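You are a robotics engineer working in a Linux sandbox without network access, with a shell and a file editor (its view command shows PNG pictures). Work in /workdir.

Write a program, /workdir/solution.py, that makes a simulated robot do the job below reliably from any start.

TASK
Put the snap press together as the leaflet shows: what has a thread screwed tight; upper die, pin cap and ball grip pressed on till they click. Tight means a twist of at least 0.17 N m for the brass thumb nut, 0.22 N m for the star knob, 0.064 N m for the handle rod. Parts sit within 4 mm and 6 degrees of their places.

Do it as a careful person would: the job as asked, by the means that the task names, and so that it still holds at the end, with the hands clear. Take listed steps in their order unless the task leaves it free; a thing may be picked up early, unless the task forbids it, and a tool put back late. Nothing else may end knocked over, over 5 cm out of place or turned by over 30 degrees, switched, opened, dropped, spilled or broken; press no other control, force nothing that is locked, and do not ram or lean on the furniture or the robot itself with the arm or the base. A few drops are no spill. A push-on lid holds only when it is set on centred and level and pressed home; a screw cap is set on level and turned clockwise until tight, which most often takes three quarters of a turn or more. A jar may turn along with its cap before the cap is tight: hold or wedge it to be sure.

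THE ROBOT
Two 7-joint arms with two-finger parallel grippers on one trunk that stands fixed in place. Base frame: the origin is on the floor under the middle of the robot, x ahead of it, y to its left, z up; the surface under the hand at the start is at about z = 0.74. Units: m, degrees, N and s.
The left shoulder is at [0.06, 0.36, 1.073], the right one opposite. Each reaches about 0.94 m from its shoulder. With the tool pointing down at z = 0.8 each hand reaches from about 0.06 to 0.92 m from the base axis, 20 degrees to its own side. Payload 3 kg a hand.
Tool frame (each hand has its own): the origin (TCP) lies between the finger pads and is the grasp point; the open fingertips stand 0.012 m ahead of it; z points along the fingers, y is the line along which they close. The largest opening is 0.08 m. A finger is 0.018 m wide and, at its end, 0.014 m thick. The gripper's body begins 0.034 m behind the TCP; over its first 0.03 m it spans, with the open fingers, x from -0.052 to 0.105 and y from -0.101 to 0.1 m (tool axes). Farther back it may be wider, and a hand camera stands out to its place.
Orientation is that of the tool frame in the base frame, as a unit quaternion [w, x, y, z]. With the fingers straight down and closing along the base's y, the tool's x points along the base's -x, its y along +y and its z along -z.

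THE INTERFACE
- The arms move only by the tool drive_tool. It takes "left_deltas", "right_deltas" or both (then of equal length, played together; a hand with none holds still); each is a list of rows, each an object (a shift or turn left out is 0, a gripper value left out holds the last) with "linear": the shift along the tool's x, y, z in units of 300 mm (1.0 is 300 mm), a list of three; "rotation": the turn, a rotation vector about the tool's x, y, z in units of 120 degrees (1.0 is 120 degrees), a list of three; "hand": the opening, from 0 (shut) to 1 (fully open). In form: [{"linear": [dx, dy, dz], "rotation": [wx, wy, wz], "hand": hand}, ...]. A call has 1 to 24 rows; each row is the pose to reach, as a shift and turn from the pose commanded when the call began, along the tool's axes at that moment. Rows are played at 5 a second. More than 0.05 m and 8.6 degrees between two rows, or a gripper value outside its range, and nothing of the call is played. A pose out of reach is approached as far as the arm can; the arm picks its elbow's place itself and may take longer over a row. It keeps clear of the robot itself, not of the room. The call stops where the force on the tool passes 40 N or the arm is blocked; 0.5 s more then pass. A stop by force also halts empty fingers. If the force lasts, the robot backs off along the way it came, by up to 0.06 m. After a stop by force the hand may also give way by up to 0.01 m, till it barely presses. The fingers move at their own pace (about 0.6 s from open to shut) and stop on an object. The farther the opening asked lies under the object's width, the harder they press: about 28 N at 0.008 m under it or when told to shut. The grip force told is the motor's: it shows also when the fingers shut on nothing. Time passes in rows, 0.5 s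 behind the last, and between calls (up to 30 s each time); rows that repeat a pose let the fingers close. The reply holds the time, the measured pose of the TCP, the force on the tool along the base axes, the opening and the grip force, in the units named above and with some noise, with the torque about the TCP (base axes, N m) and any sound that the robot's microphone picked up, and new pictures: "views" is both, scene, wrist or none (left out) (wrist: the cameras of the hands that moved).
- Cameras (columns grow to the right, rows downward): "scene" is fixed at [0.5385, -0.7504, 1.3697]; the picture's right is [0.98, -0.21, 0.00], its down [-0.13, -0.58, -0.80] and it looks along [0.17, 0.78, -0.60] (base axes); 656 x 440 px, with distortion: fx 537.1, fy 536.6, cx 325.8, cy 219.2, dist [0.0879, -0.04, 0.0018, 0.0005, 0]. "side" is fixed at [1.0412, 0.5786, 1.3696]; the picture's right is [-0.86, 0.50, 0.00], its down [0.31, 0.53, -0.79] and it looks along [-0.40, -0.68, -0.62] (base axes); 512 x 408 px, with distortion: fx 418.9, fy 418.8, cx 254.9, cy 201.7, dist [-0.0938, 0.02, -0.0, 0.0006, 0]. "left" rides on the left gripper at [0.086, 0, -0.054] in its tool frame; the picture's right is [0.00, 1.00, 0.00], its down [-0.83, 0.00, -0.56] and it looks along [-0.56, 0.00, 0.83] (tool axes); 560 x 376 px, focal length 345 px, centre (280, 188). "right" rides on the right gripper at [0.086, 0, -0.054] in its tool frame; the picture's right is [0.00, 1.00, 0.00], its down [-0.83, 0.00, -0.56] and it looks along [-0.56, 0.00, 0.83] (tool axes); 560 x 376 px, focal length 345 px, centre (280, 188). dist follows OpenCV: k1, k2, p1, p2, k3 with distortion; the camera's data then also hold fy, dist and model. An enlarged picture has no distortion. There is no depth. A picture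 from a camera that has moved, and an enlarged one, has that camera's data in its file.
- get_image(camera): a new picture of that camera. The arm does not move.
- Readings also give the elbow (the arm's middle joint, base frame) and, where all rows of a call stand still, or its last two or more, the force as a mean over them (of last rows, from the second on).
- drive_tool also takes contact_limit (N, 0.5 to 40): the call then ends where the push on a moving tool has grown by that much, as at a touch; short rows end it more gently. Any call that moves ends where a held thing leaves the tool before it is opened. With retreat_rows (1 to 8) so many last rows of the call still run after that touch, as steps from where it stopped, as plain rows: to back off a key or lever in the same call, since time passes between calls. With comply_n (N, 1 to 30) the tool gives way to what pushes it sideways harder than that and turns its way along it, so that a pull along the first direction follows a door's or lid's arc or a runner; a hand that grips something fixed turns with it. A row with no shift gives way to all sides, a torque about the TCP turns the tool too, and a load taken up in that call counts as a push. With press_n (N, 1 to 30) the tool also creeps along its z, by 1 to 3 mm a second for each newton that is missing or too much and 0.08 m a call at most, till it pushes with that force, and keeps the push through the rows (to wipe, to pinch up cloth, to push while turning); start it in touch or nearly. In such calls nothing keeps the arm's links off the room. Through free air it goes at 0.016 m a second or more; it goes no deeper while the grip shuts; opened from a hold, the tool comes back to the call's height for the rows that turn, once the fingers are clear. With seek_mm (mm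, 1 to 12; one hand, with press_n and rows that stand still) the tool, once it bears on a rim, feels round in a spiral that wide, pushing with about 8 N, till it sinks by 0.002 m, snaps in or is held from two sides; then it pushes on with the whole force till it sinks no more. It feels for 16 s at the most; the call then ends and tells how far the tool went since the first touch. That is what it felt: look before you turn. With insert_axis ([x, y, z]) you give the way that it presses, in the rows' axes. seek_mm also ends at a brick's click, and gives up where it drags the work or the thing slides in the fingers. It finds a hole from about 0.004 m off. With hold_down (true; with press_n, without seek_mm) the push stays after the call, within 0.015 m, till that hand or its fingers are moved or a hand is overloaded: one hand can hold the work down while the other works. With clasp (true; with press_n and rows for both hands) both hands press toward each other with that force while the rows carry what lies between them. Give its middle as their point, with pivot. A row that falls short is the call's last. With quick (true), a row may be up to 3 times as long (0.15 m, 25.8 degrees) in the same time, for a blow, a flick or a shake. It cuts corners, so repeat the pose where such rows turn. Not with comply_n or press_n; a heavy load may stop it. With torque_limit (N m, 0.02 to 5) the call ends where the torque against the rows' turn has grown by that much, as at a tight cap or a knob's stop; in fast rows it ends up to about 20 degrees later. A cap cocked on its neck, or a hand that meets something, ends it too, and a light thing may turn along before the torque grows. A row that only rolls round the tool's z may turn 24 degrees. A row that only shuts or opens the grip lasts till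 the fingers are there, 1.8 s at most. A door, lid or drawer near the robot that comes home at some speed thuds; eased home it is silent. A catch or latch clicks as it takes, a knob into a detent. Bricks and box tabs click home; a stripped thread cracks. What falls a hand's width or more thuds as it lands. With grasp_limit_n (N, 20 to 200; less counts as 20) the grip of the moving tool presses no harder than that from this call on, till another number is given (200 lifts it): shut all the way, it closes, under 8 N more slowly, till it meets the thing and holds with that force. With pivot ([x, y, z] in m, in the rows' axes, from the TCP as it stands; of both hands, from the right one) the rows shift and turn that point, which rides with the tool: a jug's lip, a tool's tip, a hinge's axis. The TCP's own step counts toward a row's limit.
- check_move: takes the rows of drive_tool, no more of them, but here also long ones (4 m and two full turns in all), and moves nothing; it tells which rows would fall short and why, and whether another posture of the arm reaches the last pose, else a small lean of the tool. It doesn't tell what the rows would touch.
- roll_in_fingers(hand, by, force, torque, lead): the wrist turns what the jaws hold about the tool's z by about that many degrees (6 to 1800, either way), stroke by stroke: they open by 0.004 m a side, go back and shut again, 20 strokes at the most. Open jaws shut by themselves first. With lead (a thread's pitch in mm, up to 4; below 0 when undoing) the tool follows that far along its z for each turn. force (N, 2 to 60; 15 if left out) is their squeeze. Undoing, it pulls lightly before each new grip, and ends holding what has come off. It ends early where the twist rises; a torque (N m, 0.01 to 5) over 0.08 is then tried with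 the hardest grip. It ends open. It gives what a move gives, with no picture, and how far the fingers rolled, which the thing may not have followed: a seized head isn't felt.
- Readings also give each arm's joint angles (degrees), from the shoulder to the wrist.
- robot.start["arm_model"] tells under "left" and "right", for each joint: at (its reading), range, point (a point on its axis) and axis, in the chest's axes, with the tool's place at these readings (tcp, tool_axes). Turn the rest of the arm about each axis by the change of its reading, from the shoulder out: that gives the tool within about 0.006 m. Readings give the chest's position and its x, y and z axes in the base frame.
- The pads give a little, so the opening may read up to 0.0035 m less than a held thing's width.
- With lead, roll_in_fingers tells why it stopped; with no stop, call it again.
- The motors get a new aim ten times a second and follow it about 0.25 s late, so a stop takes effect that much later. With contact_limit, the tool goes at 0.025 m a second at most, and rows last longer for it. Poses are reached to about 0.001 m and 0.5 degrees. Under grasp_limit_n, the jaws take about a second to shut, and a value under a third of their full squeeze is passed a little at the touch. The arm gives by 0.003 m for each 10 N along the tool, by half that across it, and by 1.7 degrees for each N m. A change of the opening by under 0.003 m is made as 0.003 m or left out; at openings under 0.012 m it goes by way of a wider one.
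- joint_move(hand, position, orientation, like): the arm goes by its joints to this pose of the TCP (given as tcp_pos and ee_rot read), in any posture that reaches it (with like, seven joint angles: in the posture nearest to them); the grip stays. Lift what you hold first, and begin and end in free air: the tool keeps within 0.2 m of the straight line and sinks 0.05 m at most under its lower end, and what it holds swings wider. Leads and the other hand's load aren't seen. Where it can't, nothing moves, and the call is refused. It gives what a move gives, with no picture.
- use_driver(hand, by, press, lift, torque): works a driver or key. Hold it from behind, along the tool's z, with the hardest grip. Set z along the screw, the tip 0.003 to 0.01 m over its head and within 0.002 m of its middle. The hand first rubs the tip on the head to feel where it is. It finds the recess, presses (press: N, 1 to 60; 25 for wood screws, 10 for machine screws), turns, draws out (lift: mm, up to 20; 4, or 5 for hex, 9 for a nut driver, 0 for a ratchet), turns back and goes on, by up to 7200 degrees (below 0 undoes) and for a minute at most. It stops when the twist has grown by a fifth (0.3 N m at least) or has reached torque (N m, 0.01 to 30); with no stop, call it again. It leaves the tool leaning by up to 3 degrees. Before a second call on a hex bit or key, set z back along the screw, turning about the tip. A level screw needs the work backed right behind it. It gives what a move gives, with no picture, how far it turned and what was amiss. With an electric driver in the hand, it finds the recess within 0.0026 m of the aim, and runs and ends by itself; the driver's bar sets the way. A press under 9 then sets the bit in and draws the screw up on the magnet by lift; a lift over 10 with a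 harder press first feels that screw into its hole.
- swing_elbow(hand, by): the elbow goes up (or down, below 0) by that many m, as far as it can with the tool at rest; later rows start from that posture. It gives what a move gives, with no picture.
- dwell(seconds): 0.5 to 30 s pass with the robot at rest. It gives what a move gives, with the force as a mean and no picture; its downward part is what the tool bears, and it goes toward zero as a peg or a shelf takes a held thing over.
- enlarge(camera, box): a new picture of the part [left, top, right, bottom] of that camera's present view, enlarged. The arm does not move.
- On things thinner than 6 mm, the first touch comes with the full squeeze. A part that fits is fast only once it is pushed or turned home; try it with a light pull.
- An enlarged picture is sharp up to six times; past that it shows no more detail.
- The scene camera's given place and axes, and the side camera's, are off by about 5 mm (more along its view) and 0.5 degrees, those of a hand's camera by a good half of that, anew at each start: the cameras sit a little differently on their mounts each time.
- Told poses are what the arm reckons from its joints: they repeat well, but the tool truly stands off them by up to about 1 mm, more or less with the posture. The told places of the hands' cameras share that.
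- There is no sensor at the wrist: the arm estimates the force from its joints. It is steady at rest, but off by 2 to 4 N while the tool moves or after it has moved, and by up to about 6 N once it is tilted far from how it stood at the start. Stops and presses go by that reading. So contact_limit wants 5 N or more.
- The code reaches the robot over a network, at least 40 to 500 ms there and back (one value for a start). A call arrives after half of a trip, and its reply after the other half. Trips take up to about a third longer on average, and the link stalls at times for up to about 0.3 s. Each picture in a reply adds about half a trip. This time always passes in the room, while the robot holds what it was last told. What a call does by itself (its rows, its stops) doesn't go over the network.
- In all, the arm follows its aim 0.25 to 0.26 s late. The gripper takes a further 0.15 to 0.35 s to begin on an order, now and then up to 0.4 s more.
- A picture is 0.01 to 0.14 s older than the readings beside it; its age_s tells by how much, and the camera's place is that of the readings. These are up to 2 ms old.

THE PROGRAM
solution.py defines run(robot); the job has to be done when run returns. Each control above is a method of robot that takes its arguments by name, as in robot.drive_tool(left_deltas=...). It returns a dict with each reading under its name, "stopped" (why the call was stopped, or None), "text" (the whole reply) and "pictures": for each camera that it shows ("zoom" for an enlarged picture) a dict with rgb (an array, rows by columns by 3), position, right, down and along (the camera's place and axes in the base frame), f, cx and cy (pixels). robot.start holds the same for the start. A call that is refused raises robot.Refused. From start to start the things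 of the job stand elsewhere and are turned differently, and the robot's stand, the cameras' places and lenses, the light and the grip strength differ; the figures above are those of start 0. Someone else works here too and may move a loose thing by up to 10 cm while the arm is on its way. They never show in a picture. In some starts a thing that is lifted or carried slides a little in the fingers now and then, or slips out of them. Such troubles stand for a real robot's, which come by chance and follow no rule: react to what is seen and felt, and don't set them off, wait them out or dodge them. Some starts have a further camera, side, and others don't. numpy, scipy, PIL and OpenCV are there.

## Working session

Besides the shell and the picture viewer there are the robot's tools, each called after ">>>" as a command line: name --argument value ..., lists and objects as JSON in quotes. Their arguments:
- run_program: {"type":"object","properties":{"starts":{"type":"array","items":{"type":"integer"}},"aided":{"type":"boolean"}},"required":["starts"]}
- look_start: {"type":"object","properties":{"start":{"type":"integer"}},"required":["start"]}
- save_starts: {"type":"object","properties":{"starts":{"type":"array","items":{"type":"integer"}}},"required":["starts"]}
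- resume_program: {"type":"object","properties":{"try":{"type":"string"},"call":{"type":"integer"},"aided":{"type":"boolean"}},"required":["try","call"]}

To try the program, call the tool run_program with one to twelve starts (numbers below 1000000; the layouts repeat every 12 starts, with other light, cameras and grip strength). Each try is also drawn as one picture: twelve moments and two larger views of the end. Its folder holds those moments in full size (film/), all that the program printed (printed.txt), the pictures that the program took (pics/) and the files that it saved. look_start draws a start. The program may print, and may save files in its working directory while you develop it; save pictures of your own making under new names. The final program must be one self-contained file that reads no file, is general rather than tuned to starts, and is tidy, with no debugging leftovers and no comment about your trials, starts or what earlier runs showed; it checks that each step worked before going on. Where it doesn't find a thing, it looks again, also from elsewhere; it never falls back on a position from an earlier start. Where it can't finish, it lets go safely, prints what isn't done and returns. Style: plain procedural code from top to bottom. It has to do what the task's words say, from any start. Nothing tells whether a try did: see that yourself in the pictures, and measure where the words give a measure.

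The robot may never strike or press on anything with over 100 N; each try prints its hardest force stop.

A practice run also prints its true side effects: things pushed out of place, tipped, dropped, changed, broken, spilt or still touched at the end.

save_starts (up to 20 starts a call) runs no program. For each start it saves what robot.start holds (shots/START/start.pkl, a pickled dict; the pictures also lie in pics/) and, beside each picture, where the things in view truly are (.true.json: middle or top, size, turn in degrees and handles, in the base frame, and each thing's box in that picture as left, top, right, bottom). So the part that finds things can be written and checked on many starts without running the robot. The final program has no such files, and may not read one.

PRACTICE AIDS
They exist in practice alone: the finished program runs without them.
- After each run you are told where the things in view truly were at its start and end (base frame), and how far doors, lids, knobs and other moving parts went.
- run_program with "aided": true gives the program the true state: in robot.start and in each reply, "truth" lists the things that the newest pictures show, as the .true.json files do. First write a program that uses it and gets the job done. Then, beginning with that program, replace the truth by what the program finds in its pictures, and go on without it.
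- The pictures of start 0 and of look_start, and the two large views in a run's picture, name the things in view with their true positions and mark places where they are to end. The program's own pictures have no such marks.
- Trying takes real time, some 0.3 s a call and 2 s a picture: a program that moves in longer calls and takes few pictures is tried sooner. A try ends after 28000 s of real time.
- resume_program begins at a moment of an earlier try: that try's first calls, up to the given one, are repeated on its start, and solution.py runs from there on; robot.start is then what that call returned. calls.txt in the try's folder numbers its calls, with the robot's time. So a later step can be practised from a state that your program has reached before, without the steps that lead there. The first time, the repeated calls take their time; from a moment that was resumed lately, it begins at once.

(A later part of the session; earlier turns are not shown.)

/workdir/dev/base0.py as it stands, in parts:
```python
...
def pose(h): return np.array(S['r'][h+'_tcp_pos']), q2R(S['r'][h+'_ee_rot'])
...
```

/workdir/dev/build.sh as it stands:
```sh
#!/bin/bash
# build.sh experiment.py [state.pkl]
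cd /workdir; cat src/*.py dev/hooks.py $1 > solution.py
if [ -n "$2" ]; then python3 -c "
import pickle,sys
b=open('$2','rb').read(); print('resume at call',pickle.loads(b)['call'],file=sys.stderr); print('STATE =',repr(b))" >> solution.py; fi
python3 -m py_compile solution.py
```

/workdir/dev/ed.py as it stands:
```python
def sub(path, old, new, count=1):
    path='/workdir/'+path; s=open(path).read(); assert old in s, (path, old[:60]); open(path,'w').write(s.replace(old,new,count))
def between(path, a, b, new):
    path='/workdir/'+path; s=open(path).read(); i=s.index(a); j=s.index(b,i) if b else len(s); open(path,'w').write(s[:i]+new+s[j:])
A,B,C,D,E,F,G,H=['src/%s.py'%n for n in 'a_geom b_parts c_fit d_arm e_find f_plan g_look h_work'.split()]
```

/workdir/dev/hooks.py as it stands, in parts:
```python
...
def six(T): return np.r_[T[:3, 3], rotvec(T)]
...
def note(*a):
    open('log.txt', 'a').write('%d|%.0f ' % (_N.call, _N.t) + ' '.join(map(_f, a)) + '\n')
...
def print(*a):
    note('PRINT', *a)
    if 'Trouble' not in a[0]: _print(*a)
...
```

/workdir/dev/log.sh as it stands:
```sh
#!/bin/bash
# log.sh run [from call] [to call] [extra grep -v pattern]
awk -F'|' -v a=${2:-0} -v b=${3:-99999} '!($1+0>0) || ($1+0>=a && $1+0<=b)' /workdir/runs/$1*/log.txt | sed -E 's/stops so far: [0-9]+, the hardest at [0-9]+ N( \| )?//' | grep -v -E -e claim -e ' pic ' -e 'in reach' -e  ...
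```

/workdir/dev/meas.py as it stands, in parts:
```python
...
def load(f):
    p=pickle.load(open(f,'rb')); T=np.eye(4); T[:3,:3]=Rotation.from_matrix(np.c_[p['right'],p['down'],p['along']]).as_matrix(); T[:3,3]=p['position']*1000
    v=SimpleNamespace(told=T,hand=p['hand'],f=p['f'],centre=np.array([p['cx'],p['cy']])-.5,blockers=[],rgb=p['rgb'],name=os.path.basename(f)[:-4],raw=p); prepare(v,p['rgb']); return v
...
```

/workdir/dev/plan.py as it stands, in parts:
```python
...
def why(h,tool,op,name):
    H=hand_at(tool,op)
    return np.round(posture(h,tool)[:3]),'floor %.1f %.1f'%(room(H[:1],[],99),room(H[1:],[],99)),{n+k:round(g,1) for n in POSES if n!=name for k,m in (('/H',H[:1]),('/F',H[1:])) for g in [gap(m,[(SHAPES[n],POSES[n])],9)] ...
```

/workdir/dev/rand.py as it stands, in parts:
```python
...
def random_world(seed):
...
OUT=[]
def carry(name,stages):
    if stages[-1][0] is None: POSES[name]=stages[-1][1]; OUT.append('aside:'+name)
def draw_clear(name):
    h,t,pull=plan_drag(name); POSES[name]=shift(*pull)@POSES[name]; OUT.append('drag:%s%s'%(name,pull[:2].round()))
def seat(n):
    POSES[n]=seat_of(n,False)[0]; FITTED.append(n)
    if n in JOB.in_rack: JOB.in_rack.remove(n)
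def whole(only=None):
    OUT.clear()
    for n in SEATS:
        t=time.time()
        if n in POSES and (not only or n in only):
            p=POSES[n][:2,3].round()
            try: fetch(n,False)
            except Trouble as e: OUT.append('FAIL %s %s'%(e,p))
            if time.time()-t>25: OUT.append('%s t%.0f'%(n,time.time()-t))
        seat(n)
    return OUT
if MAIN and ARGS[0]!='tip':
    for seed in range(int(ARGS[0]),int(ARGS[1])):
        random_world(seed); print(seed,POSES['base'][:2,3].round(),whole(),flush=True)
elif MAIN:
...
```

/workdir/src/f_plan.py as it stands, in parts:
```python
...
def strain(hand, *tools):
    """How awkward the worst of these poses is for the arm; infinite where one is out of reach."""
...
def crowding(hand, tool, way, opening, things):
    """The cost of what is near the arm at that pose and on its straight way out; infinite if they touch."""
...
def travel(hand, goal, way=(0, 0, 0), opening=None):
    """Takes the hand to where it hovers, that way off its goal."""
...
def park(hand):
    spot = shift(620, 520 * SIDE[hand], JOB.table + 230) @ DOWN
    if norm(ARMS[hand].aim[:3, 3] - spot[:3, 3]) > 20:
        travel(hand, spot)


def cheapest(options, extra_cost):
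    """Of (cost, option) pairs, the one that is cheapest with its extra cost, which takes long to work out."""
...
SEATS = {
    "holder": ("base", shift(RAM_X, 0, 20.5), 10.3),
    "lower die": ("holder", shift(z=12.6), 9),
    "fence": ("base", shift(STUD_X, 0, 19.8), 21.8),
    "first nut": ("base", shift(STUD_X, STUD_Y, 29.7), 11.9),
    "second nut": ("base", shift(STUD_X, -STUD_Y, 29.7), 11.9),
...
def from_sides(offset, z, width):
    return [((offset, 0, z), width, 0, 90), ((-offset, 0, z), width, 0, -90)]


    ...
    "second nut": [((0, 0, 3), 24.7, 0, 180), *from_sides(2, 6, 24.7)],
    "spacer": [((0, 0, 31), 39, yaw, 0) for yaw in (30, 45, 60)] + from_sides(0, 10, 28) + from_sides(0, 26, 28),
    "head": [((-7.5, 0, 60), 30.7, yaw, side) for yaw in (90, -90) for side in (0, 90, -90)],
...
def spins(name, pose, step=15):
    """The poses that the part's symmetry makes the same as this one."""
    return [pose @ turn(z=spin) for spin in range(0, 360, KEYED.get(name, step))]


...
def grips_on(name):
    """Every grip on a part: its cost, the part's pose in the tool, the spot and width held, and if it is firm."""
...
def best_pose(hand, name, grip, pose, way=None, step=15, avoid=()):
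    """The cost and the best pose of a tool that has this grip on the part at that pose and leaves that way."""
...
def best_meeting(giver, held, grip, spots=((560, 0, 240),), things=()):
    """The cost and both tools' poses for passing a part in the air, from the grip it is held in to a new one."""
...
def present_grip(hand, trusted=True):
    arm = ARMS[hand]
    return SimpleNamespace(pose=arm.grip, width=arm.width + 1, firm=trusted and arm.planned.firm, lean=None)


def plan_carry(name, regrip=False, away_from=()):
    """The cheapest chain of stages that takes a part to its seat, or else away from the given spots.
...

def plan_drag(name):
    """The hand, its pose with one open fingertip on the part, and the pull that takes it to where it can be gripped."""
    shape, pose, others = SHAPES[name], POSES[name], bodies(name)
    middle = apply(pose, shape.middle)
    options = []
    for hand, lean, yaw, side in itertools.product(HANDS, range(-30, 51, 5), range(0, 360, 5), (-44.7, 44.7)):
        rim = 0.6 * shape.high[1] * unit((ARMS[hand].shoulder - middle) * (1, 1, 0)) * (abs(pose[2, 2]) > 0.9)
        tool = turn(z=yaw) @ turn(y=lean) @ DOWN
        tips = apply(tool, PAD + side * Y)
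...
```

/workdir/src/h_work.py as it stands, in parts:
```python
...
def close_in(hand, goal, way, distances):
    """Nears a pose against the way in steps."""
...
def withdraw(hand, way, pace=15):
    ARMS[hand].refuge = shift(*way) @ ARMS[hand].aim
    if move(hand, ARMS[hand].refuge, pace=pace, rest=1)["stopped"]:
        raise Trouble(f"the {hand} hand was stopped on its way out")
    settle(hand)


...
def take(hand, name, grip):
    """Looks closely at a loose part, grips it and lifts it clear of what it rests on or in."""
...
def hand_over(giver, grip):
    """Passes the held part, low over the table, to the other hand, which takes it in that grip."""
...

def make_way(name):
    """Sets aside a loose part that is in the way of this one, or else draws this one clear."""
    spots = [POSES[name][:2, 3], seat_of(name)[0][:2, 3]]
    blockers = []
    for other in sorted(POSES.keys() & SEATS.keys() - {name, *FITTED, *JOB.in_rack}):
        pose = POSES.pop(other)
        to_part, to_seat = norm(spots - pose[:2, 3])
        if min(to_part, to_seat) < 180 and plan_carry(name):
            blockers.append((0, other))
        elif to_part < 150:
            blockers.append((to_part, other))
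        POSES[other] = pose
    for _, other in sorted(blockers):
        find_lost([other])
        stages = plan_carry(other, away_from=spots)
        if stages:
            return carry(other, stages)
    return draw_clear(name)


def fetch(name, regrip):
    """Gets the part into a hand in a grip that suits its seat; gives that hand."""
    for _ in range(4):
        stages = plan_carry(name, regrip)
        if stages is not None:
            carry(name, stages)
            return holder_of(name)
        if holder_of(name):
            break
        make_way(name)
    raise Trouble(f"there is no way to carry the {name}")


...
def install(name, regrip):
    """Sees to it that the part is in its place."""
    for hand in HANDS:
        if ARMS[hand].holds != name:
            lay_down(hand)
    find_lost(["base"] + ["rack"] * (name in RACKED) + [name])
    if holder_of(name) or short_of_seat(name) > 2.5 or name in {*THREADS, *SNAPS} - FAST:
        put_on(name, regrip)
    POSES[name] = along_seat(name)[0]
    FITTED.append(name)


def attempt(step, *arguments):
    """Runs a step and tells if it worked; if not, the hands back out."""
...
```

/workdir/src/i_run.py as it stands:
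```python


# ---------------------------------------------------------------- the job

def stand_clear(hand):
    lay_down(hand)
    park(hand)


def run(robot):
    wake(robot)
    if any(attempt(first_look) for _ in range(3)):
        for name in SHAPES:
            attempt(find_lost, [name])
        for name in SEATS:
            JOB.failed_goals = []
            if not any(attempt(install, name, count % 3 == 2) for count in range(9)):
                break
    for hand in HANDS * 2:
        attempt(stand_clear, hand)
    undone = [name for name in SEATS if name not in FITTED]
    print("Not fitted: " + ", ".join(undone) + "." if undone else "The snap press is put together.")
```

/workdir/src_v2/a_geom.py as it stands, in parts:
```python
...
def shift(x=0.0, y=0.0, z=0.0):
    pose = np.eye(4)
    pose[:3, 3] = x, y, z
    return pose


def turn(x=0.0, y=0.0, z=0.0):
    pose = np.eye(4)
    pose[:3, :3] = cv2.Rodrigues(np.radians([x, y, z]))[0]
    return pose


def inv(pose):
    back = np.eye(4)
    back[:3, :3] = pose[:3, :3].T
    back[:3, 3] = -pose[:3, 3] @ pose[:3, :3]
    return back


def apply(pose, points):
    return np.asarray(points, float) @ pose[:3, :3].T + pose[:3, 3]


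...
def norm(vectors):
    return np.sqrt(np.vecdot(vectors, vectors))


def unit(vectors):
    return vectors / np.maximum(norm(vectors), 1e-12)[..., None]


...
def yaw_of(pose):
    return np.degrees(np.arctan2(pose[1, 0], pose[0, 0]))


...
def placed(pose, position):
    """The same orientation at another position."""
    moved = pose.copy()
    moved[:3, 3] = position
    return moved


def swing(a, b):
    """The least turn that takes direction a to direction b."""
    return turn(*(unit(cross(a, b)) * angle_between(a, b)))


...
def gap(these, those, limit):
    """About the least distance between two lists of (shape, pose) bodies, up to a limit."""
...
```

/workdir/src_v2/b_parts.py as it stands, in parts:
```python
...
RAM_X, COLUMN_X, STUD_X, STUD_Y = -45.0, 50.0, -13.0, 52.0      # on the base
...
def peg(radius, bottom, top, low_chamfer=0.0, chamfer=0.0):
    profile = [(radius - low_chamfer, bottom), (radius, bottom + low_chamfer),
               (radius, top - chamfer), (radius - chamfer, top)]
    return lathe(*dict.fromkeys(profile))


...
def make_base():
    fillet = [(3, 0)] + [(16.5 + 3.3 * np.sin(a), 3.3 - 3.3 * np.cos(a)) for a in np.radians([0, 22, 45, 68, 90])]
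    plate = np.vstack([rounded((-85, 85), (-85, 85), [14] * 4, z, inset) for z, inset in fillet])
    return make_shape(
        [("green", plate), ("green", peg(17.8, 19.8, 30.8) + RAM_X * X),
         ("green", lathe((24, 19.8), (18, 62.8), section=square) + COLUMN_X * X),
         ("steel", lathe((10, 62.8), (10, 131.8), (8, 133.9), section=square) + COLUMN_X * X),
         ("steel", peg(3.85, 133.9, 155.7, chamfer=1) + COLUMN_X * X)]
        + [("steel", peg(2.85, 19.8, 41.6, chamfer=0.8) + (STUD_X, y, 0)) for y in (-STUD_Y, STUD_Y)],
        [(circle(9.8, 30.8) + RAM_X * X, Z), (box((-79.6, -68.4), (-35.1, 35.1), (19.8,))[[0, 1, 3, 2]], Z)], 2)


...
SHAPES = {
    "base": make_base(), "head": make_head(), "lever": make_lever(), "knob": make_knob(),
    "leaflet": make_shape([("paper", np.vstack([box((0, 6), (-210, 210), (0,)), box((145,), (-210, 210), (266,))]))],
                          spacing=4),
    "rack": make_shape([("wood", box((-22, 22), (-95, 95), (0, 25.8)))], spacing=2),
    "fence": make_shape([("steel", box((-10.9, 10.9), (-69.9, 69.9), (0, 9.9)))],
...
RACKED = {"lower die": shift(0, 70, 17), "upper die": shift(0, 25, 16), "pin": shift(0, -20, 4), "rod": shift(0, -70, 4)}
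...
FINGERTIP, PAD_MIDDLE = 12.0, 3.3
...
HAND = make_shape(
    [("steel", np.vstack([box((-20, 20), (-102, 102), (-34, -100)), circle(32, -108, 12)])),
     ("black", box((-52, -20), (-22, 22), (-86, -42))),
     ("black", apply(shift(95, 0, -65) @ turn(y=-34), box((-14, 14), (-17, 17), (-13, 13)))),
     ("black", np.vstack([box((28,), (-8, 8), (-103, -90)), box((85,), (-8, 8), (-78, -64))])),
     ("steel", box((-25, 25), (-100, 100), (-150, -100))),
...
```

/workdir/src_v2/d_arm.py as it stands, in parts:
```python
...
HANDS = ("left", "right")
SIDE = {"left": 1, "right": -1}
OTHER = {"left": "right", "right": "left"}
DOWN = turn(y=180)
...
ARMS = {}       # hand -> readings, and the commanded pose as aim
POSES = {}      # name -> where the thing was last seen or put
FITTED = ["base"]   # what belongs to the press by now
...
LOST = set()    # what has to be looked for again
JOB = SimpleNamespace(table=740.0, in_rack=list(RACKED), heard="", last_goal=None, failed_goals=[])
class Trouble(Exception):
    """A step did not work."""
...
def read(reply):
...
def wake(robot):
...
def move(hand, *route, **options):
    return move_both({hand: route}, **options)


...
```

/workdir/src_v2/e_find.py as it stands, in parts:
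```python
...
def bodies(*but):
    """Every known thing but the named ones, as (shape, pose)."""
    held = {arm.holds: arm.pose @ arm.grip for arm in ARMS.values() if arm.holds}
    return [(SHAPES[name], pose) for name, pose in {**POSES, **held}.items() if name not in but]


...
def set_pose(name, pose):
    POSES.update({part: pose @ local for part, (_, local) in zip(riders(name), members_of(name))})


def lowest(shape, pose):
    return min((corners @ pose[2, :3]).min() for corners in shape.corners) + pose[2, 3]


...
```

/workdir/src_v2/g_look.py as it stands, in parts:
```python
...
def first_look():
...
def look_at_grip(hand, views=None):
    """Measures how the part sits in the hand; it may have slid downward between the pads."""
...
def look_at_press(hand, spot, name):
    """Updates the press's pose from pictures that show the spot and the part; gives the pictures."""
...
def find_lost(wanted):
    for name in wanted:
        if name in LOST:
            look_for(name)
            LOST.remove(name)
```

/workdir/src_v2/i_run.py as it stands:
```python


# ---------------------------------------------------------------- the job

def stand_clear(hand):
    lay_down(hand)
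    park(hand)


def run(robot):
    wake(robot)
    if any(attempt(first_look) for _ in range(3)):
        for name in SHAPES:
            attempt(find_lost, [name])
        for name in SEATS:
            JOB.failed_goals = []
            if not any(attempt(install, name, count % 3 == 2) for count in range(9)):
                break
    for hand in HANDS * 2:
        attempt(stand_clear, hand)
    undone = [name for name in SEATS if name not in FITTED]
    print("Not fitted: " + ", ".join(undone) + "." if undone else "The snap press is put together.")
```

```bash
cd /workdir; cat > dev/x1.py <<'E'

_raise_elbow = raise_elbow
def raise_elbow(hand):
    _raise_elbow(hand)
    if ARMS[hand].holds:
        g = ARMS[hand].grip; note('LEG', hand, ARMS[hand].width, ARMS[hand].pose[:3, 2])
        try: look_at_grip(hand)
        except Trouble: pass
def pin_test():
    G = lambda lean, spot, side=0: next(g for g in grips_on('pin') if g.lean == lean and g.spot == spot)
    find_lost(['rack', 'pin'])
    opts = [(g.cost, g) for g in grips_on('pin') if g.width == 8 and g.spot[2] == 28]
    c, g = cheapest(opts, lambda g: best_pose('right', 'pin', g, POSES['pin'])[0]); note('GRIP', c, g.lean, g.spot)
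    take('right', 'pin', g)
    opts = [(g.cost, g) for g in grips_on('pin') if g.firm]
    c, g = cheapest(opts, lambda g: best_meeting('right', present_grip('right'), g)[0]); note('GRIP', c, g.lean, g.spot)
    hand_over('right', g)
def pull_test():
    h = 'right'; b = POSES['base']
    tool = b @ shift(RAM_X + 17.8 + 8.5 + 4, 0, 19.8 + 14) @ turn(y=-7) @ DOWN
    tool = b @ shift(RAM_X + 17.8 + 14.3 + 3, 0, 19.8 + 14) @ turn(z=90) @ DOWN
    tool = b @ shift(STUD_X + 3 + 8.5 + 3, -52, 19.8 + 14) @ turn(y=-10) @ DOWN
    park('left'); travel(h, tool, 40 * Z, opening=0.01); close_in(h, tool, Z, [0])
    for k in range(12):
        r = move(h, shift(*(-2 * b[:3, 0])) @ ARMS[h].aim, rest=1); note('PULL', ARMS[h].pose[:3, 3] - tool[:3, 3], ARMS[h].force)
        if r['stopped']: break
    move(h, shift(*(10 * b[:3, 0])) @ ARMS[h].aim); withdraw(h, 50 * Z); LOST.add('base'); find_lost(['base']); note('BASE', six(b), six(POSES['base']))
def work(robot):
    wake(robot); first_look()
    attempt(pull_test); attempt(pin_test)
E
dev/build.sh dev/x1.py
```

```text
(no output)
```

>>> run_program --starts '[129,127]' --aided true

```text
start 129: the program ran to its end; ended at 45 s after 11 calls; force stops 0; side effects: none; picture: runs/035_start129/film.png
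truly, at the start (base frame, m): press base middle [0.806, 0.129, 0.818], turned -89.0 degrees; die holder middle [0.791, -0.085, 0.75], turned -70.0 degrees; cupped lower die middle [0.86, -0.102, 0.767], turned -92.0 degrees; cloth fence middle [0.593, -0.167, 0.745], turned -105.0 degrees; square spacer middle [0.854, 0.245, 0.757], turned -87.0 degrees; press head middle [0.625, 0.177, 0.787], turned -80.0 degrees; clamp collar middle [0.932, 0.232, 0.744], turned -111.0 degrees; return spring middle [0.842, 0.302, 0.752], turned -120.0 degrees; press ram middle [0.661, 0.323, 0.78], turned -122.0 degrees; lever block middle [0.634, 0.249, 0.758], turned -63.0 degrees; pivot pin middle [0.857, -0.192, 0.772], turned -92.0 degrees; brass thumb nut middle [0.68, -0.033, 0.747], turned -72.0 degrees; brass thumb nut middle [0.711, -0.175, 0.747], turned -85.0 degrees; star knob middle [0.694, 0.443, 0.75], turned -73.0 degrees; brass upper die middle [0.859, -0.147, 0.769], turned -92.0 degrees; pin cap middle [0.766, -0.197, 0.747], turned -110.0 degrees
truly, at the end (base frame, m): press base middle [0.806, 0.129, 0.818], turned -89.0 degrees; die holder middle [0.791, -0.085, 0.75], turned -70.0 degrees; cupped lower die middle [0.86, -0.102, 0.767], turned -92.0 degrees; cloth fence middle [0.593, -0.167, 0.745], turned -105.0 degrees; square spacer middle [0.854, 0.245, 0.757], turned -87.0 degrees; press head middle [0.625, 0.177, 0.787], turned -80.0 degrees; clamp collar middle [0.932, 0.232, 0.744], turned -111.0 degrees; return spring middle [0.842, 0.302, 0.752], turned -120.0 degrees; press ram middle [0.661, 0.323, 0.78], turned -122.0 degrees; lever block middle [0.634, 0.249, 0.758], turned -63.0 degrees; pivot pin middle [0.857, -0.192, 0.772],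 turned -92.0 degrees; brass thumb nut middle [0.68, -0.033, 0.747], turned -72.0 degrees; brass thumb nut middle [0.711, -0.175, 0.747], turned -85.0 degrees; star knob middle [0.694, 0.443, 0.75], turned -73.0 degrees; brass upper die middle [0.859, -0.147, 0.769], turned -92.0 degrees; pin cap middle [0.766, -0.197, 0.747], turned -110.0 degrees
               ^^^^^^
AttributeError: 'NoneType' object has no attribute 'lean'

start 127: the program ran to its end; ended at 75 s after 41 calls; force stops 0; side effects: none; picture: runs/035_start127/film.png
truly, at the start (base frame, m): press base middle [0.758, 0.006, 0.818], turned -92.0 degrees; die holder middle [0.732, -0.144, 0.75], turned -97.0 degrees; cupped lower die middle [0.793, -0.179, 0.767], turned -79.0 degrees; cloth fence middle [0.592, -0.175, 0.745], turned -107.0 degrees; square spacer middle [0.895, 0.133, 0.757], turned -107.0 degrees; press head middle [0.685, 0.157, 0.787], turned -103.0 degrees; clamp collar middle [0.844, 0.213, 0.744], turned -98.0 degrees; return spring middle [0.821, 0.153, 0.752], turned -107.0 degrees; press ram middle [0.692, 0.305, 0.78], turned -106.0 degrees; lever block middle [0.606, 0.25, 0.758], turned -112.0 degrees; pivot pin middle [0.81, -0.267, 0.772], turned -79.0 degrees; brass thumb nut middle [0.653, -0.132, 0.747], turned -94.0 degrees; brass thumb nut middle [0.678, -0.218, 0.747], turned -67.0 degrees; star knob middle [0.939, 0.268, 0.75], turned -52.0 degrees; brass upper die middle [0.801, -0.223, 0.769], turned -79.0 degrees; pin cap middle [0.613, -0.276, 0.747], turned -111.0 degrees
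truly, at the end (base frame, m): press base middle [0.749, 0.005, 0.818], turned -96.0 degrees; die holder middle [0.732, -0.144, 0.75], turned -97.0 degrees; cupped lower die middle [0.793, -0.179, 0.767], turned -79.0 degrees; cloth fence middle [0.592, -0.175, 0.745], turned -107.0 degrees; square spacer middle [0.895, 0.133, 0.757], turned -107.0 degrees; press head middle [0.685, 0.157, 0.787], turned -103.0 degrees; clamp collar middle [0.844, 0.213, 0.744], turned -98.0 degrees; return spring middle [0.821, 0.153, 0.752], turned -107.0 degrees; press ram middle [0.692, 0.305, 0.78], turned -106.0 degrees; lever block middle [0.606, 0.25, 0.758], turned -112.0 degrees; pivot pin middle [0.81, -0.267, 0.772], turned -79.0 degrees; brass thumb nut middle [0.653, -0.132, 0.747], turned -94.0 degrees; brass thumb nut middle [0.678, -0.218, 0.747], turned -67.0 degrees; star knob middle [0.939, 0.268, 0.75], turned -52.0 degrees; brass upper die middle [0.801, -0.223, 0.769], turned -79.0 degrees; pin cap middle [0.613, -0.276, 0.747], turned -111.0 degrees
               ^^^^^^
AttributeError: 'NoneType' object has no attribute 'lean'
```

```bash
cd /workdir; for s in 129 127; do dev/log.sh 035_start$s 0 9999 'close_in' | cut -c1-130; done
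```

```text
9|40 check right hand would fall short: row 12, 13, 14 (row 12: the arm is stretched; short by 0.004 m and 0.0 degrees; no clear p
9|40 TROUBLE the right arm cannot follow its way
11|45 Traceback (most recent call last):
  File "solution.py", line 1995, in run
    work(robot)
  File "solution.py", line 2031, in work
    attempt(pull_test); attempt(pin_test)
  File "solution.py", line 1900, in attempt
    step(*arguments)
  File "solution.py", line 2014, in pin_test
    c, g = cheapest(opts, lambda g: best_pose('right', 'pin', g, POSES['pin'])[0]); note('GRIP', c, g.lean, g.spot)
                                                                                                    ^^^^^^
AttributeError: 'NoneType' object has no attribute 'lean'

AttributeError: 'NoneType' object has no attribute 'lean'

11|45 STATE end
12|43 PULL [-0.13  0.18  2.69] [ 2.3 -0.9  4.6]
13|44 PULL [-2.63  0.08  2.59] [ 3.2 -0.1  5.3]
14|45 PULL [-2.63  0.08  2.59] [9.6 0.8 3.7]
15|46 PULL [-2.63  0.08  2.59] [15.8  1.7  1.9]
16|47 PULL [-3.13 -0.12  2.89] [21.1  3.9  0.3]
17|48 PULL [-4.23 -0.62  3.39] [23.8  2.7  0.5]
18|49 PULL [-5.53 -0.92  3.79] [23.6  2.2  0.8]
19|50 PULL [-7.23 -0.82  4.29] [25.1  2.2  1.3]
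20|51 PULL [-9.93 -1.42  4.69] [24.3  1.7  2.5]
21|52 PULL [-11.23  -1.32   4.89] [25.6  1.3  2.9]
22|53 PULL [-12.83  -1.62   5.09] [25.1 -1.3  3.8]
23|54 PULL [-14.53  -1.72   5.29] [25.4 -1.4  4.5]
41|74 examine base ((0.74 867 [-0. -0.  1.]) (0.32 29 [-0. -0.  1.]) (0.75 876 [-0.01  0.    1.  ])) [750.19   3.75 737.19]
41|74 BASE [757.65   5.05 737.    -0.     0.    -2.34] [750.19   3.75 737.     0.    -0.    -6.37]
41|74 Traceback (most recent call last):
  File "solution.py", line 1995, in run
    work(robot)
  File "solution.py", line 2031, in work
    attempt(pull_test); attempt(pin_test)
  File "solution.py", line 1900, in attempt
    step(*arguments)
  File "solution.py", line 2014, in pin_test
    c, g = cheapest(opts, lambda g: best_pose('right', 'pin', g, POSES['pin'])[0]); note('GRIP', c, g.lean, g.spot)
                                                                                                    ^^^^^^
AttributeError: 'NoneType' object has no attribute 'lean'

AttributeError: 'NoneType' object has no attribute 'lean'

41|74 STATE end
```

```bash
cd /workdir; python3 - <<'E'
import pickle,glob
for r in sorted(glob.glob('runs/03[34]*')):
    print([round(float(pickle.load(open(r+'/state_%s.pkl'%n,'rb'))['POSES']['base'][2,3]),1) for n in ('holder','lower_die','fence','head','ram','ball')],end=' ')
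E
grep -h -m1 "press base" runs/03[34]*/log.txt
cat > /tmp/e.py <<'E'
exec(open('/workdir/dev/ed.py').read())
sub(B,'''[("green", plate), ("green", peg(17.8''','''[("green", plate), ("black", peg(40, 0, 3)), ("green", peg(17.8''')
sub(H,'''def make_way(name):''','''def set_aside(name, spots):
    """Moves a loose part away from the spots; true if there is a way to do so."""
    find_lost([name])
    stages = plan_carry(name, away_from=spots)
    carry(name, stages or [])
    return bool(stages)


def loose_parts():
    return [name for name in SEATS if name in POSES and name not in FITTED + JOB.in_rack]


def make_way(name):''')
sub(H,"for other in sorted(POSES.keys() & SEATS.keys() - {name, *FITTED, *JOB.in_rack}):","for other in [part for part in loose_parts() if part != name]:")
between(H,'    for _, other in sorted(blockers):','def fetch(','''    if not any(set_aside(other, spots) for _, other in sorted(blockers)):
        draw_clear(name)


def draw_press_nearer():
    """If the column is out of easy reach, hooks shut fingers behind a thumb nut and draws the press 20 mm nearer."""
    find_lost(["base"])
    base = POSES["base"]
    if min(norm((apply(base, COLUMN_X * X) - arm.shoulder)[:2]) for arm in ARMS.values()) < 833:
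        return
    hand = "right" if yaw_of(base) > 0 else "left"      # the pull then also turns the press toward square
    pull = 26 * unit((ARMS[hand].shoulder - base[:3, 3]) * (1, 1, 0))
    for name in loose_parts():
        if gap([(SHAPES["base"], shift(*pull) @ base)], [(SHAPES[name], POSES[name])], 4) < 4:
            set_aside(name, [base[:2, 3]])
    behind = shift(*(apply(base, (STUD_X, SIDE[hand] * STUD_Y, 37)) - 27 * unit(pull))) @ swing(-X, unit(pull))
    tools = [behind @ turn(y=-lean) @ DOWN @ shift(z=-PAD_MIDDLE) for lean in (0, 7, 14, 21)]
    _, tool = cheapest([(strain(hand, tool, shift(z=35) @ tool), tool) for tool in tools],
                       lambda tool: crowding(hand, tool, 35 * Z, 1, bodies()) + crowding(hand, tool, pull, 1, bodies(*FITTED)))
    if tool is None:
        raise Trouble("the press cannot be drawn nearer")
    park(OTHER[hand])
    travel(hand, tool, 35 * Z, opening=1)
    look_at_press(hand, tool[:3, 3], "fence")
    close_in(hand, POSES["base"] @ inv(base) @ tool, Z, [0])
    LOST.add("base")
    move(hand, shift(*(pull + 10 * unit(pull))) @ ARMS[hand].aim, pace=2)      # the arm gives a little
    note("PULLED", ARMS[hand].force, ARMS[hand].pose[:3, 3] - tool[:3, 3])
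    set_pose("base", shift(*(0.8 * pull)) @ POSES["base"])
    move(hand, shift(*(-2 * unit(pull))) @ ARMS[hand].pose, pace=3)
    withdraw(hand, 45 * Z)
    find_lost(["base"])


''')
sub(H,'''    find_lost(["base"] + ["rack"] * (name in RACKED) + [name])
''','''    find_lost(["base"] + ["rack"] * (name in RACKED) + [name])
''')
sub('src/i_run.py','''            if not any(attempt(install''','''            for _ in range(3 * (name == "spacer")):     # before the column's parts get in the way
                attempt(draw_press_nearer)
            if not any(attempt(install''')
sub('dev/rand.py','''        t=time.time()
        if n in POSES and''','''        t=time.time()
        while n=='spacer' and min(norm((apply(POSES['base'],COLUMN_X*X)-a.shoulder)[:2]) for a in ARMS.values())>833:
            b=POSES['base']; h='right' if yaw_of(b)>0 else 'left'; pull=26*unit((ARMS[h].shoulder-b[:3,3])*(1,1,0)); OUT.append('pull')
            for m in loose_parts():
                if gap([(SHAPES["base"], shift(*pull) @ b)], [(SHAPES[m], POSES[m])], 4) < 4: set_aside(m,[b[:2,3]])
            behind = shift(*(apply(b, (STUD_X, SIDE[h] * STUD_Y, 37)) - 27 * unit(pull))) @ swing(-X, unit(pull))
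            tools = [behind @ turn(y=-lean) @ DOWN @ shift(z=-PAD_MIDDLE) for lean in (0, 7, 14, 21)]
            c, tool = cheapest([(strain(h, tool, shift(z=35) @ tool), tool) for tool in tools],lambda tool: crowding(h, tool, 35 * Z, 1, bodies()) + crowding(h, tool, pull, 1, bodies(*FITTED)))
            OUT.append('%.0f rack%.0f'%(c,gap([(SHAPES["base"], shift(*pull) @ b)], [(SHAPES['rack'], POSES['rack'])], 30)))
            set_pose('base',shift(*(0.8*pull))@b@turn(z=6*SIDE[h]))
        if n in POSES and''')
sub('dev/rand.py',"print(seed,POSES['base'][:2,3].round(),whole(),flush=True)","print(seed,POSES['base'][:2,3].round(),whole(ARGS[2].split(',') if len(ARGS)>2 else None),flush=True)")
E
python3 /tmp/e.py; export OMP_NUM_THREADS=1; (timeout 300 python3 dev/rand.py 0 35 spacer,collar,knob > /tmp/r1.txt 2>&1 &); timeout 300 python3 dev/rand.py 35 70 spacer,collar,knob > /tmp/r2.txt 2>&1; cat /tmp/r[12].txt | wc -l; cat /tmp/r[12].txt | grep -v '\[\]$' | tr -d "'" | cut -c1-200
```

```text
[739.7, 739.8, 739.9, 739.3, 739.3, 739.3] [739.1, 738.5, 739.1, 740.0, 739.1, 740.1] [740.2, 740.0, 740.2, 739.3, 739.6, 738.2] [739.7, 739.8, 739.4, 739.1, 738.6, 738.6] [739.5, 739.6, 739.9, 739.6, 739.0, 738.8] [739.7, 740.3, 740.2, 739.8, 739.6, 739.6] [740.6, 740.7, 739.2, 738.7, 740.3, 739.6] [739.5, 739.6, 739.8, 739.6, 738.6, 738.7] 20|57 press base 0.78 [1.27 0.09 2.63] [-0.15 -0.03 -0.09]
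21|59 press base 0.79 [-0.44  0.1   2.27] [-0.1   0.03 -0.15]
23|58 press base 0.65 [0.46 0.17 2.99] [-0.27  0.04  0.02]
20|53 press base 0.70 [-0.54  0.79  2.58] [-0.13 -0.11 -0.01]
21|58 press base 0.76 [2.25 1.92 2.23] [-0.35  0.01 -0.15]
23|64 press base 0.71 [-4.29 -0.66  2.81] [-0.05  0.22 -0.18]
20|52 press base 0.76 [-0.74  0.24  3.45] [-0.11 -0.08 -0.15]
20|55 press base 0.73 [-0.22  1.32  2.22] [-0.14 -0.11 -0.21]
86
0 [752.   1.] [aside:spring, drag:collar[-35. -35.]]
1 [802.   8.] [pull, inf rack30, pull, 23 rack30]
4 [770.  -8.] [pull, 9 rack16, aside:collar, drag:spacer[-25.  43.]]
6 [795. -13.] [pull, 22 rack30, pull, 29 rack30]
9 [802.  42.] [pull, inf rack30]
12 [776. -35.] [pull, 7 rack30]
14 [762.  19.] [aside:spring, aside:collar, drag:spacer[-18.  18.]]
15 [778. -12.] [pull, 28 rack30]
19 [784.   0.] [pull, 22 rack30]
24 [782. -49.] [pull, 10 rack23]
28 [788.  33.] [pull, 27 rack30, aside:collar, drag:spacer[-25.  43.]]
32 [785.  -7.] [pull, 12 rack30, pull, inf rack30]
Traceback (most recent call last):
  File "/workdir/dev/rand.py", line 54, in <module>
    random_world(seed); print(seed,POSES[base][:2,3].round(),whole(ARGS[2].split(,) if len(ARGS)>2 else None),flush=True)
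                                                               ~~~~~^^^^^^^^^^^^^^^^^^^^^^^^^^^^^^^^^^^^^^^^^^^^^
  File "/workdir/dev/rand.py", line 47, in whole
    try: fetch(n,False)
         ~~~~~^^^^^^^^^
  File "/workdir/src/h_work.py", line 223, in fetch
    make_way(name)
    ~~~~~~~~^^^^^^
  File "/workdir/src/h_work.py", line 180, in make_way
    if not any(set_aside(other, spots) for _, other in sorted(blockers)):
           ~~~^^^^^^^^^^^^^^^^^^^^^^^^^^^^^^^^^^^^^^^^^^^^^^^^^^^^^^^^^^
  File "/workdir/src/h_work.py", line 180, in <genexpr>
    if not any(set_aside(other, spots) for _, other in sorted(blockers)):
               ~~~~~~~~~^^^^^^^^^^^^^^
  File "/workdir/src/h_work.py", line 160, in set_aside
    carry(name, stages or [])
    ~~~~~^^^^^^^^^^^^^^^^^^^^
  File "/workdir/dev/rand.py", line 26, in carry
    if stages[-1][0] is None: POSES[name]=stages[-1][1]; OUT.append(aside:+name)
       ~~~~~~^^^^
IndexError: list index out of range
36 [752.  23.] [aside:collar, aside:spring, drag:spacer[13. 48.]]
37 [782. -36.] [pull, 20 rack30]
42 [762.  36.] [aside:collar]
45 [777.  17.] [pull, 24 rack30]
46 [779. 119.] [aside:knob, aside:spring, drag:collar[-43. -25.]]
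51 [772.  12.] [pull, 24 rack30]
53 [788.  86.] [aside:knob]
60 [792.  38.] [pull, 22 rack30, pull, inf rack30, drag:collar[-43. -25.]]
61 [813.  50.] [pull, 28 rack30, pull, 22 rack30]
62 [766.  44.] [aside:spring, aside:knob, drag:spacer[-13.  48.]]
63 [773. -12.] [pull, 26 rack30]
```

```bash
cd /workdir; cat > /tmp/e.py <<'E'
exec(open('/workdir/dev/ed.py').read())
sub(F,'''"spacer": [((0, 0, 31), 39, yaw, 0) for yaw in (30, 45, 60)] + from_sides(0, 10, 28) + from_sides(0, 26, 28),''',
'''"spacer": [((0, 0, 33), 39.6 * np.cos(np.radians(yaw - 45)), yaw, 0) for yaw in range(10, 90, 10)]
    + from_sides(0, 10, 28) + from_sides(0, 26, 28),''')
sub(F,'def plan_drag(name):','''def plan_pull():
    """The hand, its pose with shut fingers behind a thumb nut, and the pull that draws the press toward its shoulder."""
    base, options = POSES["base"], []
    for hand, heading, lean in itertools.product(HANDS, (0, 15, 30), (0, 7, 14, 21, 28)):
        way = turn(z=-SIDE[hand] * heading)
        behind = placed(way, apply(base, (STUD_X, SIDE[hand] * STUD_Y, 37))) @ shift(x=24.5 + lean / 7)
        tool = behind @ turn(y=-lean) @ DOWN @ shift(z=-PAD_MIDDLE)
        askew = abs(yaw_of(base) + 7 * SIDE[hand])      # the pull also turns the press
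        options.append((strain(hand, tool, shift(z=35) @ tool) + 3 * askew, (hand, tool, -26 * way[:3, 0])))

    def extra_cost(option):
        hand, tool, pull = option
        return crowding(hand, tool, 35 * Z, 1, bodies()) + crowding(hand, tool, pull, 1, bodies(*FITTED))

    _, choice = cheapest(options, extra_cost)
    if choice is None:
        raise Trouble("the press cannot be drawn nearer")
    return choice


def plan_drag(name):''')
between(H,'    hand = "right" if yaw_of(base) > 0','    for name in loose_parts():','    hand, tool, pull = plan_pull()\n')
between(H,'    behind = shift(*(apply(base','    park(OTHER[hand])\n    travel(hand, tool, 35','')
between('dev/rand.py',"            b=POSES['base']; h=","            for m in","            b=POSES['base']; h,tool,pull=plan_pull(); OUT.append('pull'+h[0])\n")
between('dev/rand.py',"            behind =","            set_pose('base'","")
sub('dev/rand.py',"if stages[-1][0] is None","if stages and stages[-1][0] is None")
E
python3 /tmp/e.py; export OMP_NUM_THREADS=1; (timeout 400 python3 dev/rand.py 0 35 spacer,collar,knob > /tmp/r1.txt 2>&1 &); timeout 400 python3 dev/rand.py 35 70 spacer,collar,knob > /tmp/r2.txt 2>&1; sleep 30; cat /tmp/r[12].txt | wc -l; cat /tmp/r[12].txt | tr -d "'" | grep -v -E '\[(pull., )*(pull.)?\]$'  | cut -c1-200
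```

```text
70
0 [752.   1.] [aside:spring, drag:collar[-35. -35.]]
14 [762.  19.] [aside:spring, aside:collar, drag:spacer[-18.  18.]]
28 [788.  33.] [pullr, aside:collar, drag:spacer[13. 22.]]
34 [758.  43.] [drag:spacer[-25.  43.]]
36 [752.  23.] [aside:collar, aside:spring, drag:spacer[13. 48.]]
42 [762.  36.] [aside:collar, aside:knob, drag:spacer[22. 12.]]
46 [779. 119.] [aside:knob, aside:spring, drag:collar[-43. -25.]]
60 [792.  38.] [pullr, drag:collar[-43. -25.]]
64 [800. 100.] [drag:collar[-50.   0.]]
68 [747.  20.] [aside:head]
```

```bash
cd /workdir; cat > /tmp/t.py <<'E'
__name__='y'
exec(open('/workdir/dev/rand.py').read())
for seed in 14,28,34,36,42:
    random_world(seed)
    for n in list(SEATS)[:5]: seat(n)
    P=POSES['spacer']; print(seed,P[:2,3].round(),'rel base',(inv(POSES['base'])@P)[:2,3].round(),'leaflet',six(POSES['leaflet'])[[0,1,5]].round())
    L=[]
    for g in grips_on('spacer'):
        for s in spins('spacer',P):
            t=s@inv(g.pose)
            if strain('left',t)<np.inf and lowest(HAND,t)>742.6:
                w=why('left',t,g.width+9,'spacer'); L.append((sum(9-v for v in w[2].values()),g.lean,round(yaw_of(t)),w[0],{k:float(v) for k,v in w[2].items()}))
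    for l in sorted(L,key=lambda l:l[0])[:2]: print('   ',l[1:])
E
OMP_NUM_THREADS=1 python3 /tmp/t.py
```

```text
14 [925. 162.] rel base [176. 127.] leaflet [ 986. -212.    1.]
    (58, -45, array([  4.,  31., 139.]), {})
    (58, -45, array([  8.,  31., 138.]), {})
28 [910.  91.] rel base [129.  43.] leaflet [ 945. -319.   -5.]
    (58, -46, array([  3.,  27., 143.]), {'base/H': 0.0})
    (58, -46, array([  7.,  27., 141.]), {'base/H': 0.0})
34 [914.  94.] rel base [161.  32.] leaflet [ 958. -230.    8.]
    (50, 8, array([  0.,  28., -73.]), {'base/H': 0.0})
    (50, 8, array([  4.,  27., -71.]), {'base/H': 0.0})
36 [897.  77.] rel base [144.  55.] leaflet [ 963. -214.    0.]
    (58, -61, array([  1.,  43., 134.]), {'collar/H': 5.2})
    (40, -1, array([  8.,  29., -99.]), {'base/H': 0.0})
42 [907. 116.] rel base [140.  89.] leaflet [ 975. -293.   13.]
    (58, -61, array([  1.,  45., 133.]), {})
    (50, -51, array([  6.,  35., 150.]), {})
```

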